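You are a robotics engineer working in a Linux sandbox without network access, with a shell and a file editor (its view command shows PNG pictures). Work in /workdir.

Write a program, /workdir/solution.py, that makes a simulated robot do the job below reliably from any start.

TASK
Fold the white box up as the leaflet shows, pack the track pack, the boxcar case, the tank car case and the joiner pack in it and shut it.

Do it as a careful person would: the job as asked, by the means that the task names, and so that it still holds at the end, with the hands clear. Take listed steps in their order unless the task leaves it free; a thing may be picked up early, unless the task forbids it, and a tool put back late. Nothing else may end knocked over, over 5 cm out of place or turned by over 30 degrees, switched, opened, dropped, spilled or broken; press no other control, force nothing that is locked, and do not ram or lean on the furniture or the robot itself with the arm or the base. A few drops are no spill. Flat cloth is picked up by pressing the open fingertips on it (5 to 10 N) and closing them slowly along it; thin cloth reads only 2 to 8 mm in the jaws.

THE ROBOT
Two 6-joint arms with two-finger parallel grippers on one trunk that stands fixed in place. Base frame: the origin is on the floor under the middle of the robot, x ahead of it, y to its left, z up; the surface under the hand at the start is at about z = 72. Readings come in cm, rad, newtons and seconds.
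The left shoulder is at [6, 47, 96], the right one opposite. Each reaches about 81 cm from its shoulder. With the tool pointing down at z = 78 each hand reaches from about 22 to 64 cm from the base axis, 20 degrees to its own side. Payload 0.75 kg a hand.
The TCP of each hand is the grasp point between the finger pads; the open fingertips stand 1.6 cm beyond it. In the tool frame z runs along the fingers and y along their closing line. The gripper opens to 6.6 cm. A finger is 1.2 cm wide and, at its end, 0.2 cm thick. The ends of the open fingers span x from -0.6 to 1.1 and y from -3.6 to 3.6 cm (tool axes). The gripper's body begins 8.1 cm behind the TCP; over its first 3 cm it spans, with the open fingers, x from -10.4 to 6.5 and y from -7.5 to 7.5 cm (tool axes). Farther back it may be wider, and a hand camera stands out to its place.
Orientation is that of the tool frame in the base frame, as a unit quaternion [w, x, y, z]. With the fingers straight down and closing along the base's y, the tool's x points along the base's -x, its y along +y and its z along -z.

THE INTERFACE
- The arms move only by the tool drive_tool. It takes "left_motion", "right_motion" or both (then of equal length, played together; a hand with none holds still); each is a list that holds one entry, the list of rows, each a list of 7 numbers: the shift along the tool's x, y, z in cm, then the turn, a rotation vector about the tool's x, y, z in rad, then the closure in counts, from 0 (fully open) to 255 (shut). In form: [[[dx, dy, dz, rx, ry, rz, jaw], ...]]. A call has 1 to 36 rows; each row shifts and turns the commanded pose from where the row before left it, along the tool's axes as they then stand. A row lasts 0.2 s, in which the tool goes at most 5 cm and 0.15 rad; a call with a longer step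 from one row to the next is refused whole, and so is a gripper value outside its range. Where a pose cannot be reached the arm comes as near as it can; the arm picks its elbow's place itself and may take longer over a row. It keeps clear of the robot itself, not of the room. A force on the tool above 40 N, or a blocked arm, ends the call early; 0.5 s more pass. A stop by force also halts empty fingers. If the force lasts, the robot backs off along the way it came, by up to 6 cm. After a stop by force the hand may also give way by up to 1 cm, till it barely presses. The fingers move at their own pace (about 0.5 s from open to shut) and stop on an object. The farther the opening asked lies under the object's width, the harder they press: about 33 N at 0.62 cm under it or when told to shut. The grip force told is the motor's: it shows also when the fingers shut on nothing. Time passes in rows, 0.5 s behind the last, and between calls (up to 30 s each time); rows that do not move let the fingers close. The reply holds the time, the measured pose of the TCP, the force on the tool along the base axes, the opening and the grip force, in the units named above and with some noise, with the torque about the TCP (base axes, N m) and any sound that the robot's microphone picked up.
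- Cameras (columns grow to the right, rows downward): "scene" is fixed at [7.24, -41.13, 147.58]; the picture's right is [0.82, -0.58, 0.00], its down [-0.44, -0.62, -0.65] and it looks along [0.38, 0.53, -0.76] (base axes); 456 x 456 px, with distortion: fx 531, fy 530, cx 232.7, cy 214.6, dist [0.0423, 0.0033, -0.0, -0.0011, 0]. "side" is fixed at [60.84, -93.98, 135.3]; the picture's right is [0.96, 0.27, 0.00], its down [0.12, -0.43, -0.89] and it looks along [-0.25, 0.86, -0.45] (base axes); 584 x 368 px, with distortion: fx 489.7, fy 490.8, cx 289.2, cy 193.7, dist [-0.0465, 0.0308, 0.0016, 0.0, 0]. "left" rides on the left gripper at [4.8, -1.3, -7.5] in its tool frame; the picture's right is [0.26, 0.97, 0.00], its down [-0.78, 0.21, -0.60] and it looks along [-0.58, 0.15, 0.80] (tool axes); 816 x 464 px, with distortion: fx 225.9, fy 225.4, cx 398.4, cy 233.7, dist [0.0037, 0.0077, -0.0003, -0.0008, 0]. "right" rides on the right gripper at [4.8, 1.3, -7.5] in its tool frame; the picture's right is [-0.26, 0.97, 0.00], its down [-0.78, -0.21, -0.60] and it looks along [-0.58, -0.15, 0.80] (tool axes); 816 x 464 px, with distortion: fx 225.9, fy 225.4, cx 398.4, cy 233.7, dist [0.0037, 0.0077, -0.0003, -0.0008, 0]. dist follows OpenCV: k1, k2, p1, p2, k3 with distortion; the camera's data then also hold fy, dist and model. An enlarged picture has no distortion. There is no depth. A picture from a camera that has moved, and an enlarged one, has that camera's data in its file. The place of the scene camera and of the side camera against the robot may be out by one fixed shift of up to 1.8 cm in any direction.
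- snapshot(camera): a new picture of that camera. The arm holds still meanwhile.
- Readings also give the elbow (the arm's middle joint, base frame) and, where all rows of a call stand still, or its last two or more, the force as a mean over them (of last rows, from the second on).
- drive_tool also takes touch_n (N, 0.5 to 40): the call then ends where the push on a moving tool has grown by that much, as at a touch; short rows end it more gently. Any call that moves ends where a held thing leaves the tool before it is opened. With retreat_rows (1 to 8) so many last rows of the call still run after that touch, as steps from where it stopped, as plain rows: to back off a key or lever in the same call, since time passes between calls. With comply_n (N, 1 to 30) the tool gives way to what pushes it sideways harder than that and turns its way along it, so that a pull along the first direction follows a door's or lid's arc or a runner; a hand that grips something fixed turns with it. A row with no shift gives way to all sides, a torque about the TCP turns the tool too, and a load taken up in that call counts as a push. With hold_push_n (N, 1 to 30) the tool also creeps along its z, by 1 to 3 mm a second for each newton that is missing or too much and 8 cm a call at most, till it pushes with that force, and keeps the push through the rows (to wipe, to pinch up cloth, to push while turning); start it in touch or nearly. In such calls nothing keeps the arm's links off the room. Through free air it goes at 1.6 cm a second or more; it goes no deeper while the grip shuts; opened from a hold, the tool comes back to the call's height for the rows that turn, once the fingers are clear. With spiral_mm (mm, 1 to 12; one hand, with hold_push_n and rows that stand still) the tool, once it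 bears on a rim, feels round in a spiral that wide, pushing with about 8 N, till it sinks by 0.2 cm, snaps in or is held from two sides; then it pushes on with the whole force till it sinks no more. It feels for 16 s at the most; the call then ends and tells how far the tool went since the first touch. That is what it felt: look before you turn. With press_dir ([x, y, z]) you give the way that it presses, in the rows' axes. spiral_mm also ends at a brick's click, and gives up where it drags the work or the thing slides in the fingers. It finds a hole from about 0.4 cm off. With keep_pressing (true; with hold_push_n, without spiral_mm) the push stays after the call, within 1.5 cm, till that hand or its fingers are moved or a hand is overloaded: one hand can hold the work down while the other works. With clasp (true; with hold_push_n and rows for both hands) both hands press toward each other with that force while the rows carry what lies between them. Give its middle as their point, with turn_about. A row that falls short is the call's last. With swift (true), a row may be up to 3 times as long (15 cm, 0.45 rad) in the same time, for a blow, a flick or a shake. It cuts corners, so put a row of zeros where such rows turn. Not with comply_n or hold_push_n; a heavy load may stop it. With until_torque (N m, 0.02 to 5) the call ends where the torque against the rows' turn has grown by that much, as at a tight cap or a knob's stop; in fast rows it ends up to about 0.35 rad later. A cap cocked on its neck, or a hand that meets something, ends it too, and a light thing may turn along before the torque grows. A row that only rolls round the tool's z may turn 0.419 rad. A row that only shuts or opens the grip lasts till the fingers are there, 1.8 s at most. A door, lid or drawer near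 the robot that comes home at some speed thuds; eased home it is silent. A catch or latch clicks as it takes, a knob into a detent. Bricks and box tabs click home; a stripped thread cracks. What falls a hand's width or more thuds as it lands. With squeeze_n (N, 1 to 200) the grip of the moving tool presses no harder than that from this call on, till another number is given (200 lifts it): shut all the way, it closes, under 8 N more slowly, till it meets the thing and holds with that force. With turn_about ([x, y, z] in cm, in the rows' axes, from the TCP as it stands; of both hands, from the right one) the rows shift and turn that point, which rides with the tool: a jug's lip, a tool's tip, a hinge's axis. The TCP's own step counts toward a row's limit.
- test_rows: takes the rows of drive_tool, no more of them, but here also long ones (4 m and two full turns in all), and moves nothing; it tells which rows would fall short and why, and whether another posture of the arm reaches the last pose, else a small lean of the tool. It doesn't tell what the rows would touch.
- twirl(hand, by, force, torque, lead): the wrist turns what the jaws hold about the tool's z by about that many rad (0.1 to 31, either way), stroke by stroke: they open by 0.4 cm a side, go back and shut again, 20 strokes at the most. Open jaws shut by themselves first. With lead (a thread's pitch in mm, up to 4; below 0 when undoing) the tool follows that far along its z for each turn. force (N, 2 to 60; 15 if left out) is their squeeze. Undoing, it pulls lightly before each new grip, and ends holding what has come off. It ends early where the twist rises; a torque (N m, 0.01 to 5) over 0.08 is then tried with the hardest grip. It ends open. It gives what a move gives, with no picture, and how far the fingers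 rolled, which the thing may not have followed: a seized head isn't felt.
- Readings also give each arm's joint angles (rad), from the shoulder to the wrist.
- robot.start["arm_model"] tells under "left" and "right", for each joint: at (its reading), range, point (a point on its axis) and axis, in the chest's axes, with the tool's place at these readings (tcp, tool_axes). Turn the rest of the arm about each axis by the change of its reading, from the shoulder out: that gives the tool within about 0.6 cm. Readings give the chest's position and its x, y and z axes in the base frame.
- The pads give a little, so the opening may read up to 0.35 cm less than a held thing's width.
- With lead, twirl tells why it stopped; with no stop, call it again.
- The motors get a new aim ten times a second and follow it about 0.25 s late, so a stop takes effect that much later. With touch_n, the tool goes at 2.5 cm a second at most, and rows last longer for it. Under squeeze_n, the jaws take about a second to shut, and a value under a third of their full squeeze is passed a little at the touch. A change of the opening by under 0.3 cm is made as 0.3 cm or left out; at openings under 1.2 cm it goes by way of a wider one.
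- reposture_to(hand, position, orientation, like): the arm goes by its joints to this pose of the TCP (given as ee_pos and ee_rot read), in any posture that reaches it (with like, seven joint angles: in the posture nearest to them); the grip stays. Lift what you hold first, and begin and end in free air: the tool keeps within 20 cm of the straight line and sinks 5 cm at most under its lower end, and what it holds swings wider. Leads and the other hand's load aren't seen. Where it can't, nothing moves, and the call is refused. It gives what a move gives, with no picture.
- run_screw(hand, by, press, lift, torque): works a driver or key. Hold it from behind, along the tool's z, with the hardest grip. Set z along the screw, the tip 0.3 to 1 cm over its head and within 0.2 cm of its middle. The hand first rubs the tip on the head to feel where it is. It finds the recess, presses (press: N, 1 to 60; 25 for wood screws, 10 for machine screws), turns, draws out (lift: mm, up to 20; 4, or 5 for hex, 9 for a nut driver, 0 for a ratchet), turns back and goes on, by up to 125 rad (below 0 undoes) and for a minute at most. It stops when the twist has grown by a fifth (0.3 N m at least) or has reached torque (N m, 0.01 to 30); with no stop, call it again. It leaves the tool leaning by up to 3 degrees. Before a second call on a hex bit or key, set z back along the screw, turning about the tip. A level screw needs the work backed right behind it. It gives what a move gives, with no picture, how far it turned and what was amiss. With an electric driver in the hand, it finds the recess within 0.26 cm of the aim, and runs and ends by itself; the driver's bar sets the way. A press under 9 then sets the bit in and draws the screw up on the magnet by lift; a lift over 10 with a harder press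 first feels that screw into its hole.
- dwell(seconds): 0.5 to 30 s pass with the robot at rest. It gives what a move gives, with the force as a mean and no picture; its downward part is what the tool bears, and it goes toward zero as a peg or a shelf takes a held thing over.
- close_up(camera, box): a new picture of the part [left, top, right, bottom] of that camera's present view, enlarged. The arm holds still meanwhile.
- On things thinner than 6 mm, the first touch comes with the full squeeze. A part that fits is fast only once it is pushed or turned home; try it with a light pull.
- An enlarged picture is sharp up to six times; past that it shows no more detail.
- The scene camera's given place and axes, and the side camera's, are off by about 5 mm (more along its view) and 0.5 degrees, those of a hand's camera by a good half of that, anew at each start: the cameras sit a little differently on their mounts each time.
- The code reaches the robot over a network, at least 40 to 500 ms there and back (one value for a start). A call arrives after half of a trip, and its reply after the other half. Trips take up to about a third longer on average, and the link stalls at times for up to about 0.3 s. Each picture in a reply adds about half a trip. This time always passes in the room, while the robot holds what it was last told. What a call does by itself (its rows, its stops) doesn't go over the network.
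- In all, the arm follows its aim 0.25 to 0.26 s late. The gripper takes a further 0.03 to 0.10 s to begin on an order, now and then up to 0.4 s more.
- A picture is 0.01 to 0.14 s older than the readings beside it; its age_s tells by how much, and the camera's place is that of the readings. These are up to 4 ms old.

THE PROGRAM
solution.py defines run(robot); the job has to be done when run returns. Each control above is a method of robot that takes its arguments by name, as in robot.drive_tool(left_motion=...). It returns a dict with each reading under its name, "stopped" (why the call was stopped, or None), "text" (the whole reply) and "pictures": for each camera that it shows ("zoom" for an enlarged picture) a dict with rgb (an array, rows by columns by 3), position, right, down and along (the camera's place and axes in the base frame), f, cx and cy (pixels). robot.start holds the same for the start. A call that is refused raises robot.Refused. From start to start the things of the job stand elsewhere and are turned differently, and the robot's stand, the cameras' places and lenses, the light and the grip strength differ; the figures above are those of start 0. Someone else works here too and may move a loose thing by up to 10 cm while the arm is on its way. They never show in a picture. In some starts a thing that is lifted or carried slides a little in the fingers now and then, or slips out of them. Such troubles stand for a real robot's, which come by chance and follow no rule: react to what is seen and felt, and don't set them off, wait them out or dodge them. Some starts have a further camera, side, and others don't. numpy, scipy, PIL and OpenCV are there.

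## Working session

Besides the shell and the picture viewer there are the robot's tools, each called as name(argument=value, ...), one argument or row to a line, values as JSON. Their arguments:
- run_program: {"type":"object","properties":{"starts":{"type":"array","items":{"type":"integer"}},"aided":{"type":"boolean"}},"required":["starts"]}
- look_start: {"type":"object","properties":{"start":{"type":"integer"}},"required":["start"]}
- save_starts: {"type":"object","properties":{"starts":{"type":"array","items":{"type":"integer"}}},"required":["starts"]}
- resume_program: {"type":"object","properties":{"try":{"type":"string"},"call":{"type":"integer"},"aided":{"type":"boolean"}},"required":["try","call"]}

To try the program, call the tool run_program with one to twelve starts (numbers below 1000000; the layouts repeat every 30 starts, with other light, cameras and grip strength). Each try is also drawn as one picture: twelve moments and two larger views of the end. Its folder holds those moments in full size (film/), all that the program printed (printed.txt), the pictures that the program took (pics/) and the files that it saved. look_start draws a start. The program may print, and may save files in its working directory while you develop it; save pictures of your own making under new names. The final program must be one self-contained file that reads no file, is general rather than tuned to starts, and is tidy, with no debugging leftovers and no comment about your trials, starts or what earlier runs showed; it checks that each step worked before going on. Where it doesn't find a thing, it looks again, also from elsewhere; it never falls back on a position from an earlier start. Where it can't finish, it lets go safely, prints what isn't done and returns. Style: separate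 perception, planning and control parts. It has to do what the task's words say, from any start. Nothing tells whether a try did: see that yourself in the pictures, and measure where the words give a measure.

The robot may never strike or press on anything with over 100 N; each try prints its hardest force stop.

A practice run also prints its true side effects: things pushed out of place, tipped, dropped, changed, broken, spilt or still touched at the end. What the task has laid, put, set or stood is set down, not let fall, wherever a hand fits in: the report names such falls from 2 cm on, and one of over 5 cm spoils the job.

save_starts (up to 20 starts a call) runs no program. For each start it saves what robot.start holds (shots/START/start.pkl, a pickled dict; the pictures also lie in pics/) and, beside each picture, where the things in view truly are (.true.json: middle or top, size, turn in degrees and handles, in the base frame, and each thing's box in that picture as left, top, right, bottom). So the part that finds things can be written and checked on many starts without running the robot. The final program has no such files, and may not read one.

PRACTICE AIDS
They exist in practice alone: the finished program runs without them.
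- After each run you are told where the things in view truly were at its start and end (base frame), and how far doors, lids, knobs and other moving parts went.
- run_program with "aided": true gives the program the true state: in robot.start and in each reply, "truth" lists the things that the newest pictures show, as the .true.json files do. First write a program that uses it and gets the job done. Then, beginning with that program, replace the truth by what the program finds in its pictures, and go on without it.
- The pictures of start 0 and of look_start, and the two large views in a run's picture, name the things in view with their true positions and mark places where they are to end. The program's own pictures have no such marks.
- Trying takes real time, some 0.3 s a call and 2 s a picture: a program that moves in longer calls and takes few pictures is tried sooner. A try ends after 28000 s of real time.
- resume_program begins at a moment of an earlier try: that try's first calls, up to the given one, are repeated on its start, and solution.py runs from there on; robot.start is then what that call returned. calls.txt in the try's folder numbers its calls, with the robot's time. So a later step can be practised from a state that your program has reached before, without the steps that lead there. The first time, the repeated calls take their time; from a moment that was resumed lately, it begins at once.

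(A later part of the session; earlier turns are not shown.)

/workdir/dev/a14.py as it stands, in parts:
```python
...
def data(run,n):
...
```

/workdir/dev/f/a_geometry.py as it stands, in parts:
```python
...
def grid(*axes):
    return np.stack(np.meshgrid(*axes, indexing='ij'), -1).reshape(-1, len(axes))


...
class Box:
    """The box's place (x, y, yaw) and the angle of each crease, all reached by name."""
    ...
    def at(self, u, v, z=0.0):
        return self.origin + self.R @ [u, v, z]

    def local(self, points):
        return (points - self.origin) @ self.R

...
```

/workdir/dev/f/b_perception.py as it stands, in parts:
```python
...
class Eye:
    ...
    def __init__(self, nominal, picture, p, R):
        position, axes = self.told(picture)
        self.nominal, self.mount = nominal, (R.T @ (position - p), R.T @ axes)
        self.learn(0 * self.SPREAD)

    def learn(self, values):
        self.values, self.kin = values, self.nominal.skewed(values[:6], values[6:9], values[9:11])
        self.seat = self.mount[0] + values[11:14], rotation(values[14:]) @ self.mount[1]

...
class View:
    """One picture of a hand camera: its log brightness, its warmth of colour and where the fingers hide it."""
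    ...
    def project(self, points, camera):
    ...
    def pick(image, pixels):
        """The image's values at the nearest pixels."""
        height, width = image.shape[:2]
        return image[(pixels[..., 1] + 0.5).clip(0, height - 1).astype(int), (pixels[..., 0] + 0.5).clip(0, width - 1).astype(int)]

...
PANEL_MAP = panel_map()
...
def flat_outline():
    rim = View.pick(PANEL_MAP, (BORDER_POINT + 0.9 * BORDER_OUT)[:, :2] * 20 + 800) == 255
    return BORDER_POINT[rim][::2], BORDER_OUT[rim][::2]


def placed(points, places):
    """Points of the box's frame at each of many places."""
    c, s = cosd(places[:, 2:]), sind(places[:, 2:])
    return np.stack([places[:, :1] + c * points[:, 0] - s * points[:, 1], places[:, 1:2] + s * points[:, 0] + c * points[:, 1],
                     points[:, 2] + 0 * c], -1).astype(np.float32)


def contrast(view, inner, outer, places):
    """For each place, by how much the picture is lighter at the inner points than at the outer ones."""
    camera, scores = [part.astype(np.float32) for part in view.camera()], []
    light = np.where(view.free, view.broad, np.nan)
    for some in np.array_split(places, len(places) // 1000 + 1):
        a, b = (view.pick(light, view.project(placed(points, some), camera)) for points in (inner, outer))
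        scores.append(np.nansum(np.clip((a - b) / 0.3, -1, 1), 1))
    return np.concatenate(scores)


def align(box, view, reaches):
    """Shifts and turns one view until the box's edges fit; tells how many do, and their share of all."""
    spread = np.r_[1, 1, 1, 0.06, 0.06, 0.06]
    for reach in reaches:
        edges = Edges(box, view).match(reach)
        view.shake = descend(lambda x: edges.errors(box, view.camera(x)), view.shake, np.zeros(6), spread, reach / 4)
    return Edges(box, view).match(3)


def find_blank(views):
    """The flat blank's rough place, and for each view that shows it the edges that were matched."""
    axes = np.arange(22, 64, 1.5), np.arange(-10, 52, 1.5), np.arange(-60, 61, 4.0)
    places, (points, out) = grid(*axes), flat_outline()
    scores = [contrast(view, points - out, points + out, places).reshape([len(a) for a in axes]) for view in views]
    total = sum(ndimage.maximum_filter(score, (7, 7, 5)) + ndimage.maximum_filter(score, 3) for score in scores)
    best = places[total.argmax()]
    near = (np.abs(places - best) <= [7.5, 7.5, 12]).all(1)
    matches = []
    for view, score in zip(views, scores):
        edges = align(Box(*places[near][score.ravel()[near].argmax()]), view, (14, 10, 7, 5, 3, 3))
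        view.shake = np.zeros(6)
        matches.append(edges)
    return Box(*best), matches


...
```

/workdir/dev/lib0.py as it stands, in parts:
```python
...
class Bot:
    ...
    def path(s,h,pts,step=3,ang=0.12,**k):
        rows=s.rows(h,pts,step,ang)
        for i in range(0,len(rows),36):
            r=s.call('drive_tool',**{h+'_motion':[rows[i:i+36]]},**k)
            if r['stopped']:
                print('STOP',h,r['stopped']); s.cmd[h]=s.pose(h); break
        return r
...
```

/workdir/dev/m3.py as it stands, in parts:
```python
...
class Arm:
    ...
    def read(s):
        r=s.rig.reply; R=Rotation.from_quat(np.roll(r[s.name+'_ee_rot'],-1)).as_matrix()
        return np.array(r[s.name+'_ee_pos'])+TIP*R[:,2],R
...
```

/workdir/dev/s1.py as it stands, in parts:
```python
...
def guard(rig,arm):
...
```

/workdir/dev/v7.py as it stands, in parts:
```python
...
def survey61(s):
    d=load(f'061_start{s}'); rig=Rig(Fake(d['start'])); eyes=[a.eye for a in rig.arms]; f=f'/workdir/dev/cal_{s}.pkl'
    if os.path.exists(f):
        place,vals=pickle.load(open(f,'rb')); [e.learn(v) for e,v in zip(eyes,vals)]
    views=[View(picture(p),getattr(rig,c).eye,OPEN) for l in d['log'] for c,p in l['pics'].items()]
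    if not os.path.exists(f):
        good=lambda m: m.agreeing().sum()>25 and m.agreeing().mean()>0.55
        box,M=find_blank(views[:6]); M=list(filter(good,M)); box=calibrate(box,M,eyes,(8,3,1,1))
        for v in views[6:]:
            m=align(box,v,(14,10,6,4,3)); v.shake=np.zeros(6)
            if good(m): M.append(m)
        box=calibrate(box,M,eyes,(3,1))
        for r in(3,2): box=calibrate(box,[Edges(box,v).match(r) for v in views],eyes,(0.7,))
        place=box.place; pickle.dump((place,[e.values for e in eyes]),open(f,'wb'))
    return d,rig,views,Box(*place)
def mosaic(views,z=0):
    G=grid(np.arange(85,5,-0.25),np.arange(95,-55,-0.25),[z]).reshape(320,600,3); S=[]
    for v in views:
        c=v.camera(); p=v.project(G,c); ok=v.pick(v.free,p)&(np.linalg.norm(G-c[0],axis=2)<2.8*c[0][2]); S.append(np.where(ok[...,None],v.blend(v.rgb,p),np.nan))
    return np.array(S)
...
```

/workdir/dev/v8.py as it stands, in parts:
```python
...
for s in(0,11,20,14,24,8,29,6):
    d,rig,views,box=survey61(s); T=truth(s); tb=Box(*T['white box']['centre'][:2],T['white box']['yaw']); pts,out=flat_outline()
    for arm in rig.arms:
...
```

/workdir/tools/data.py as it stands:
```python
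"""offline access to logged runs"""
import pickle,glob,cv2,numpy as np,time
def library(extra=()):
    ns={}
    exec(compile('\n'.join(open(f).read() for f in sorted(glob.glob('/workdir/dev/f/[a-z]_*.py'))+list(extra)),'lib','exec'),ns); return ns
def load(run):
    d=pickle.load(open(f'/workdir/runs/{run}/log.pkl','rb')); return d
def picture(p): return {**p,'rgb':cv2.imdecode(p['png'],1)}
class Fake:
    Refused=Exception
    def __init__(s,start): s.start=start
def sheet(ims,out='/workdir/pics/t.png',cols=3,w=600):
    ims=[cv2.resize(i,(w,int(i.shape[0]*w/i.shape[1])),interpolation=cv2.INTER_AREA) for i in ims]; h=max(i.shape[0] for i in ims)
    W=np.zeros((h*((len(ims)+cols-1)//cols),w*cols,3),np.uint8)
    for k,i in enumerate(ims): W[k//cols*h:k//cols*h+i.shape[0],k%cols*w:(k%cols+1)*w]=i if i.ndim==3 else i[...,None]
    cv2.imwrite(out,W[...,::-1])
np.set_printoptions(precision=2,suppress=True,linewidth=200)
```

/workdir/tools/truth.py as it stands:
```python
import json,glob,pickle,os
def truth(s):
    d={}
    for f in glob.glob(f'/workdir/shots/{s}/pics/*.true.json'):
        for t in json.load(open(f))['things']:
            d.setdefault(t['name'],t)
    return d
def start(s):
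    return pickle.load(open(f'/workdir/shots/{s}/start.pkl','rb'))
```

```bash
cd /workdir; python3 - <<'E'
s=open('dev/f/b_perception.py').read()
old=s[s.index('def contrast'):s.index('def align')]
new='''def contrast(view, image, inner, outer, places):
    """For each place, by how much the image is higher at the inner points than at the outer ones (1 each at most)."""
    camera, image, scores = [part.astype(np.float32) for part in view.camera()], np.where(view.free, image, np.nan), []
    for some in np.array_split(places, len(places) // 1000 + 1):
        a, b = (view.pick(image, view.project(placed(points, some), camera)) for points in (inner, outer))
        scores.append(np.nansum(np.clip(a - b, -1, 1), 1))
    return np.concatenate(scores)


def around(place, span, size):
    return place + grid(*(np.arange(-a, a + b / 2, b) for a, b in zip(span, size)))


'''
s=s.replace(old,new).replace("contrast(view, points - out, points + out, places)","contrast(view, view.broad / 0.3, points - out, points + out, places)")
s=s.replace("        self.learn(0 * self.SPREAD)\n","        self.grey = np.full(3, 128.0)\n        self.learn(0 * self.SPREAD)\n")
s+='''def balance(eye, box, views):
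    """Learns the table's colour in this eye, from around the flat blank."""
    points, out = flat_outline()
    ring, colours = placed(points + 2 * out, box.place[None])[0], []
    for view in views:
        if view.eye is eye:
            pixels = view.project(ring, view.camera())
            colours.append(view.pick(view.rgb, pixels)[view.pick(view.free, pixels)])
    eye.grey = np.median(np.concatenate(colours), 0)


def top_view(view, image, cells):
    """The image at these points of the room, nan where they are hidden or seen too flatly."""
    camera = view.camera()
    pixels = view.project(cells, camera)
    seen = view.pick(view.free, pixels) & (np.linalg.norm(cells - camera[0], axis=-1) < 3 * camera[0][2])
    return np.where(seen, view.pick(image, pixels), np.nan)


def consensus(maps):
    """The mean of what several views tell, and near zero where few of them do."""
    return np.nansum(maps, 0) / (np.isfinite(maps).sum(0) + 1)


class Slab:
    """A coloured block that lies flat: its length, width and height, and the hue and strength of its colour."""

    def __init__(self, size, hue, leeway, strength):
        self.size, self.hue, self.leeway, self.strength = np.array(size), hue, leeway, strength

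    def tint(self, view):
        red, green, blue = np.moveaxis(view.rgb / view.eye.grey, 2, 0)
        colour = (red - (green + blue) / 2 + 0.866j * (green - blue)) * np.exp(-1j * np.radians(self.hue))
        gate = np.clip(3 - 3 * np.abs(np.angle(colour, deg=True)) / self.leeway, 0, 1)
        return (np.clip(1.5 * np.abs(colour) / self.strength - 0.5, 0, 1) * gate).astype(np.float32)

    def rim(self, base, grown=0.0):
        """Points round the top's border, moved outward by `grown`."""
        a, b = self.size[:2] / 2
        along, across = (np.linspace(-1, 1, int(4 * n) if n < 6 else 24) * (n - 0.3) for n in (a, b))
        top = [base + self.size[2]]
        return np.r_[grid(along, [-b - grown, b + grown], top), grid([-a - grown, a + grown], across, top)]

    def find(self, views, base, near=None):
        """The block's place when it rests at height `base`, and how clearly it shows there (0 to 1)."""
        tints = [self.tint(view) for view in views]
        if near is None:
            xs, ys = np.arange(12, 80, 0.5), np.arange(-50, 60, 0.5)
            cells = grid(xs, ys, [base + self.size[2]]).reshape(len(xs), len(ys), 3)
            mass = consensus([top_view(view, tint, cells) for view, tint in zip(views, tints)])
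            near = cells.reshape(-1, 3)[ndimage.gaussian_filter(mass, self.size[0] / 2).argmax()] * [1, 1, 0]
        place, coarse = np.asarray(near, float), self.size[0] / 25 + 0.2
        for span, size, band in (((6 * coarse, 6 * coarse, 90), (coarse, coarse, 7.5), coarse),
                                 ((coarse, coarse, 6), (0.1, 0.1, 1), 0.2)):
            places, inner, outer = around(place, span, size), self.rim(base, -band), self.rim(base, band)
            scores = [contrast(view, tint, inner, outer, places) for view, tint in zip(views, tints)]
            total = np.sum(scores, 0)
            place = places[total > total.max() - 0.01 * abs(total.max()) - 1e-6][0 if band > 0.2 else slice(None)]
        return place.mean(0), np.max(scores, 0)[total.argmax()] / len(inner)


PACKS = {'joiner pack': Slab((5.2, 3.6, 2.0), 220, 45, 0.25), 'tank car case': Slab((7.8, 3.8, 2.1), 130, 65, 0.15),
         'boxcar case': Slab((7.8, 3.8, 2.1), 2, 21, 0.35), 'track pack': Slab((11.5, 3.2, 1.8), 54, 17, 0.55)}
BOARD = Slab((28.0, 15.0, 0.6), 30, 13, 0.4)


def find_leaflet(views, box):
    """The middle and the yaw of the leaflet's foot, which lies beyond the blank."""
    foot = grid([0], np.linspace(-21, 21, 29), [0])
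    place, span, size = np.array([box['x'] + 28, 20, 0]), (18, 34, 24), (1, 2, 3)
    for band in (1.2, 0.8):
        places = around(place, span, size)
        scores = sum(contrast(view, view.broad / 0.25, foot + band * (0.3 * X + Z), foot - band * X, places) for view in views)
        place, span, size = places[scores.argmax()], size, (0.25, 0.5, 0.5)
    return place


def find_table(views, box):
    """The x of the table's near edge and the y of the wall at its left end."""
    xs, ys = np.arange(8, 60, 0.25), np.arange(-20, 100, 0.5)
    cells = grid(xs, ys, [0]).reshape(len(xs), len(ys), 3)
    card = ndimage.binary_dilation(View.pick(PANEL_MAP, box.local(cells)[..., :2] * 20 + 800) < 255, iterations=6)
    light, warmth = (np.where(card, np.nan, [top_view(view, getattr(view, name), cells) for view in views])
                     for name in ('light', 'warmth'))
    step = np.abs(light[:, 3:] - light[:, :-3]) + 2 * np.abs(warmth[:, 3:] - warmth[:, :-3])
    across = consensus(np.minimum(step, 0.1))[:, ys < 60].mean(1)
    across -= ndimage.median_filter(across, 17)
    edge = xs[np.argmax(across * (xs[:-3] < box['x']))] + 0.4
    groove = np.minimum(light[..., 8:], light[..., :-8]) - light[..., 4:-4]
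    along = consensus(np.clip(groove, -0.1, 0.1))[xs > edge].mean(0)
    return edge, ys[4:-4][np.argmax(along * (ys[4:-4] > box['y'] + 25))]


'''
open('dev/f/b_perception.py','w').write(s)
E
cat > dev/v9.py <<'E'
import sys; sys.path.insert(0,'/workdir/dev')
from v7 import *
from truth import truth
import warnings; warnings.simplefilter('ignore')
ims=[]
for s in(0,11,20,14,24,8,29,6):
    d,rig,views,box=survey61(s); T=truth(s); tb=Box(*T['white box']['centre'][:2],T['white box']['yaw'])
    for l in d['log']:
        for t in l['reply'].get('truth') or []: T.setdefault(t['name'],t)
    for a in rig.arms: balance(a.eye,box,views)
    t0=time.time(); leaf=find_leaflet(views,box); t1=time.time(); edge,wall=find_table(views,box); t2=time.time(); board,q=BOARD.find(views,0); t3=time.time()
    print(s,'leaf',leaf,'edge',edge,'wall',wall,'board',board,'%.2f'%q,np.diff([t0,t1,t2,t3]))
    m=np.nan_to_num(np.nanmedian(mosaic(views),0)).astype(np.uint8).copy(); px=lambda P: np.int32(np.c_[95-P[:,1],85-P[:,0]]*4)
    for P in(placed(np.array([(0,-21,0),(0,21,0.)]),leaf[None])[0],np.array([(edge,-50),(edge,90)]),np.array([(10,wall),(80,wall)]),placed(np.array([(14,7.5,0),(14,-7.5,0),(-14,-7.5,0),(-14,7.5,0)]),board[None])[0]): cv2.polylines(m,[px(P)],True,(255,0,255))
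    ims.append(m); line='    '
    for name,slab in PACKS.items():
        t=T[name]; c=box.at(*tb.local(np.r_[t['centre'][:2],0])[:2]); p,q=slab.find([v for v in views if v.eye is rig.right.eye],0.6); line+=f"{p[:2]-c[:2]} {(p[2]-t['yaw']+90)%180-90:.0f} q{q:.2f} | "
    print(line,'%.1fs'%(time.time()-t3))
sheet(ims,cols=3,w=600)
E
python3 dev/v9.py
```

```text
0 leaf [63.65  7.    8.5 ] edge 21.9 wall 74.0 board [ 43.74 -13.54  -6.  ] 0.52 [1.85 0.19 3.35]
    [-0.13 -0.07] -1 q0.60 | [-0.07 -0.02] -0 q0.59 | [ 0.07 -0.13] -1 q0.66 | [-0.13 -0.09] 0 q0.63 |  3.1s
11 leaf [57.26 40.5   2.5 ] edge 16.15 wall 89.0 board [39.83 -2.94 25.5 ] 0.35 [1.61 0.2  3.12]
    [-0.05 -0.05] 0 q0.98 | [-0.27 -0.12] 0 q0.70 | [-0.21 -0.22] 0 q0.63 | [-0.09  0.01] 0 q0.90 |  2.7s
20 leaf [71.42 27.5   2.  ] edge 26.9 wall 84.5 board [ 53.12  -7.46 -20.5 ] 0.49 [1.38 0.17 3.02]
    [-0.1  -0.13] 0 q1.00 | [-0.11 -0.1 ] -0 q0.80 | [-0.08 -0.22] -1 q0.50 | [-0.01 -0.13] -0 q0.75 |  2.7s
14 leaf [56.87 37.    2.5 ] edge 16.9 wall 89.0 board [ 45.02  -3.91 -19.5 ] 0.34 [1.5  0.18 3.29]
    [-0.19 -0.31] -1 q0.89 | [-0.28 -0.27] -0 q1.00 | [-0.4  -0.14] -2 q0.41 | [-0.28 -0.23] 0 q0.74 |  3.0s
24 leaf [66.68  8.5   0.  ] edge 27.15 wall 64.5 board [ 55.32 -25.24   7.5 ] 0.51 [1.47 0.18 3.02]
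    [ 0.16 -0.11] -1 q0.79 | [-18.67  32.51] 14 q0.11 | [-0.04  1.35] -1 q0.28 | [0.41 0.03] 0 q0.47 |  2.7s
8 leaf [61.92 23.    1.5 ] edge 22.15 wall 74.0 board [ 49.02 -18.06 -20.5 ] 0.50 [1.43 0.19 3.41]
    [-0.07 -0.06] -0 q0.89 | [-0.13 -0.13] -0 q0.76 | [ 0.1  -0.06] -0 q0.48 | [-0.09 -0.18] -0 q0.67 |  2.7s
29 leaf [67.88 31.    1.  ] edge 21.65 wall 84.5 board [ 42.35  -6.19 -42.  ] 0.35 [1.34 0.19 3.34]
    [ 0.23 -0.18] -2 q1.00 | [ 0.26 -0.01] 0 q0.82 | [ 0.35 -0.14] 0 q0.59 | [ 0.3  -0.05] 0 q0.88 |  2.7s
6 leaf [57.14 30.5  12.  ] edge 16.65 wall 84.5 board [43.6  -8.27 40.5 ] 0.43 [1.39 0.17 3.35]
    [ 8.22 42.19] -6 q0.25 | [-13.07  40.67] -4 q0.15 | [-0.09 -0.13] 2 q0.53 | [-0.01  0.24] 1 q0.67 |  2.7s
```

View /workdir/pics/t.png

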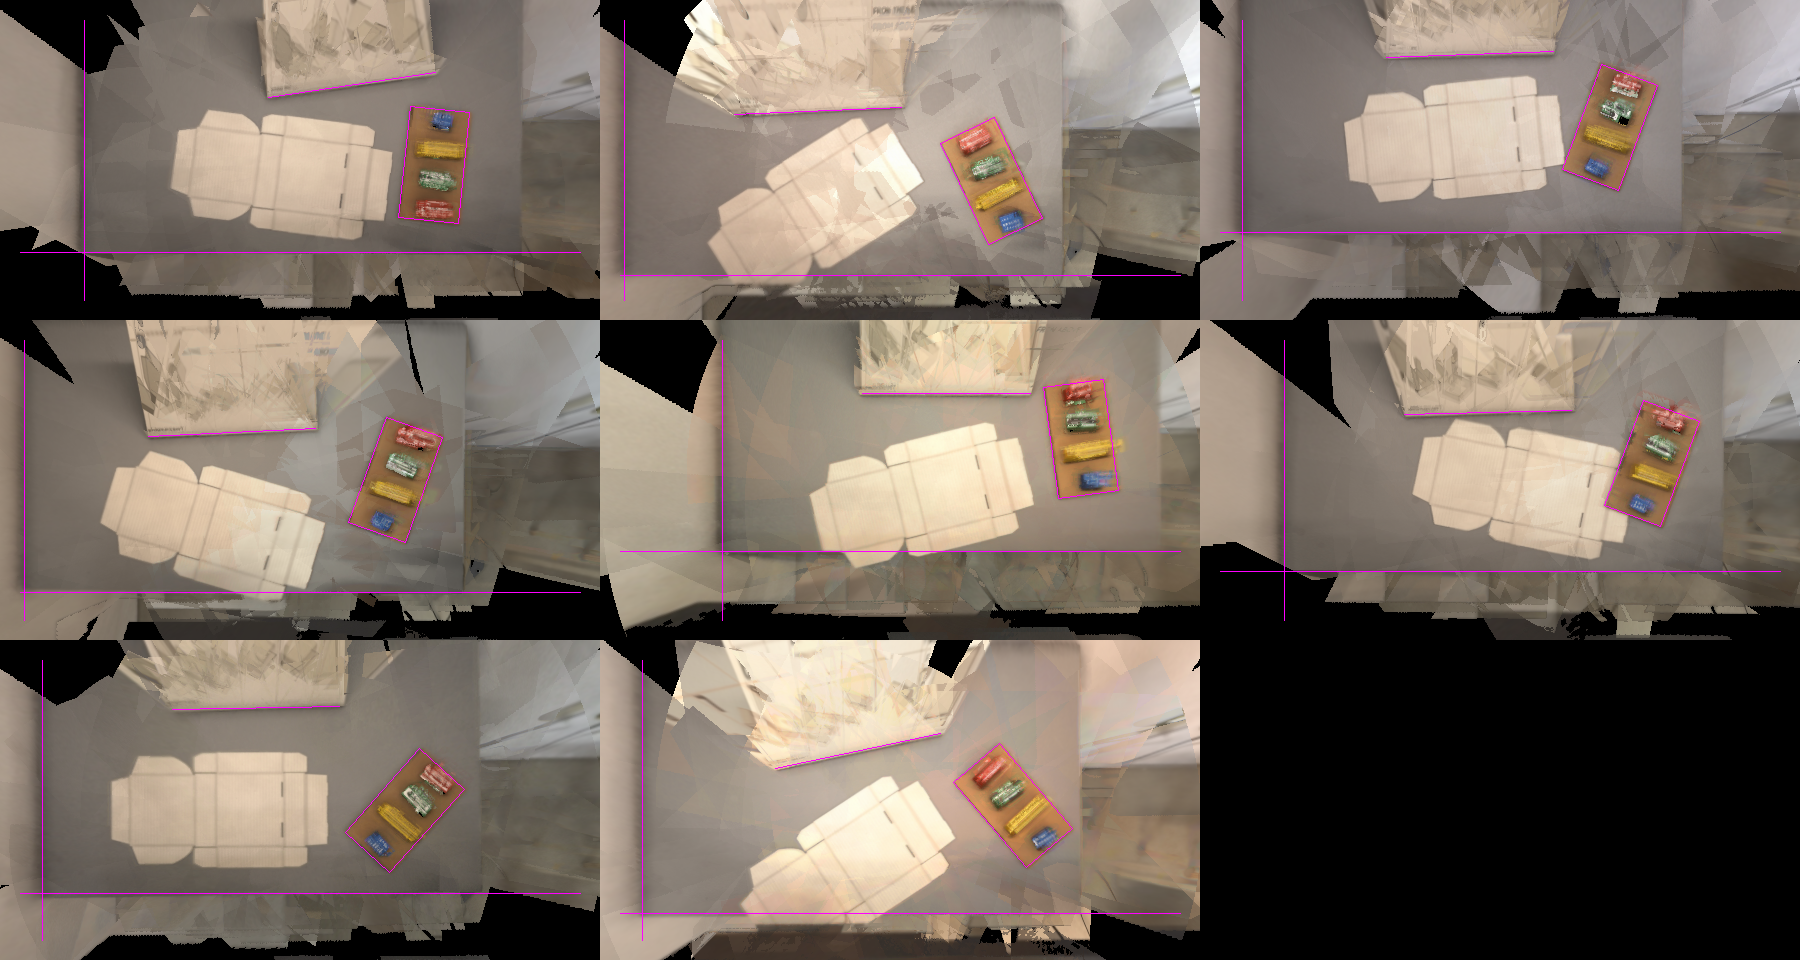

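```bash
cd /workdir; python3 - <<'E'
s=open('dev/f/b_perception.py').read()
s=s.replace("np.moveaxis(view.rgb / view.eye.grey, 2, 0)","np.moveaxis(np.minimum(view.rgb / view.eye.grey, 245 / view.eye.grey.max()), 2, 0)")
open('dev/f/b_perception.py','w').write(s)
E
cat > dev/v10.py <<'E'
import sys; sys.path.insert(0,'/workdir/dev')
from v7 import *
from scipy.optimize import least_squares
G=pickle.load(open('/tmp/guard.pkl','rb'))
def pts(a):
    s=np.linspace(0,1,6)[:,None]; out=[]
    for sx in(1,-1):
        for sy in(1,-1):
            K=np.array([(0.5*sx,3.5*sy,0),(a[0]*sx,a[1]*sy,-7),(a[2]*sx,a[3]*sy,-11),(a[4]*sx,a[5]*sy,-15),(a[4]*sx,a[5]*sy,-22)])
            for p,q in zip(K,K[1:]): out.append(p+(q-p)*s)
    out.append(np.array([(a[6],2,-9),(a[6],-2,-9),(a[6],2,-12),(a[6],-2,-12)])); return np.concatenate(out)
def res(a):
    P=pts(a); r=[]
    for p,R,_ in G:
        W=p+P@R.T; r.append(np.maximum(W[:,0]-a[7],W[:,2]-a[8]).min())
    return np.array(r)
a0=np.array([2.6,6,3,6,3,3,6.5,17.3,11.5]); r=least_squares(lambda a:np.r_[res(a),0.3*(a-a0)],a0,loss='soft_l1',f_scale=.3); print(r.x,np.sort(res(r.x)))
for (p,R,_),e in zip(G,res(r.x)):
    if abs(e)>0.7: print(p,R[:,2],R[:,0],e)
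for s in(0,14,6):
    d,rig,views,box=survey61(s); leaf=find_leaflet(views,box); sc={}
    for k in np.arange(0.1,0.7,0.025):
        P=np.array([(k*z,y,z) for z in np.arange(2,25,1.) for y in(-21,21)]); o=np.sign(P[:,1:2])*Y*0.6
        sc[round(k,3)]=max(sum(contrast(v,v.broad/0.2,P-o,P+o,around(leaf,(0,1,0),(1,.5,1))) for v in views))
    print(s,sorted(sc,key=sc.get)[-3:])
E
python3 dev/v10.py
```

```text
[ 2.49  5.53  2.32  7.07  3.18  3.28  6.   17.93 11.62] [-0.81 -0.78 -0.49 -0.43 -0.39 -0.38 -0.35 -0.33 -0.32 -0.27 -0.27 -0.27 -0.24 -0.23 -0.23 -0.2  -0.14 -0.13 -0.1  -0.1  -0.1  -0.1  -0.1  -0.09 -0.05 -0.04 -0.03 -0.02 -0.   -0.   -0.   -0.   -0.
 -0.    0.01  0.01  0.01  0.02  0.02  0.03  0.04  0.07  0.07  0.07  0.11  0.13  0.13  0.14  0.14  0.14  0.14  0.15  0.17  0.21  0.22  0.23  0.26  0.31  0.31  0.31  0.33  0.5   0.67  1.56  2.01  2.79]
[20.5 15.   3.5] [ 0.   -0.42 -0.91] [-1. -0.  0.] -0.8105719495315071
[30.5 15.   3.5] [ 0.3   0.3  -0.91] [0.64 0.64 0.42] 2.7933350827888077
[28.4 15.   3.5] [ 0.5   0.5  -0.71] [-0.71  0.71 -0.  ] -0.7778208355668141
[31.6 15.   3.5] [ 0.5   0.5  -0.71] [0.5  0.5  0.71] 1.559124075178147
[31.6 15.   7. ] [ 0.5   0.5  -0.71] [0.5  0.5  0.71] 2.0077031641031624
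0 [np.float64(0.475), np.float64(0.5), np.float64(0.525)]
14 [np.float64(0.55), np.float64(0.5), np.float64(0.525)]
6 [np.float64(0.475), np.float64(0.5), np.float64(0.525)]
```

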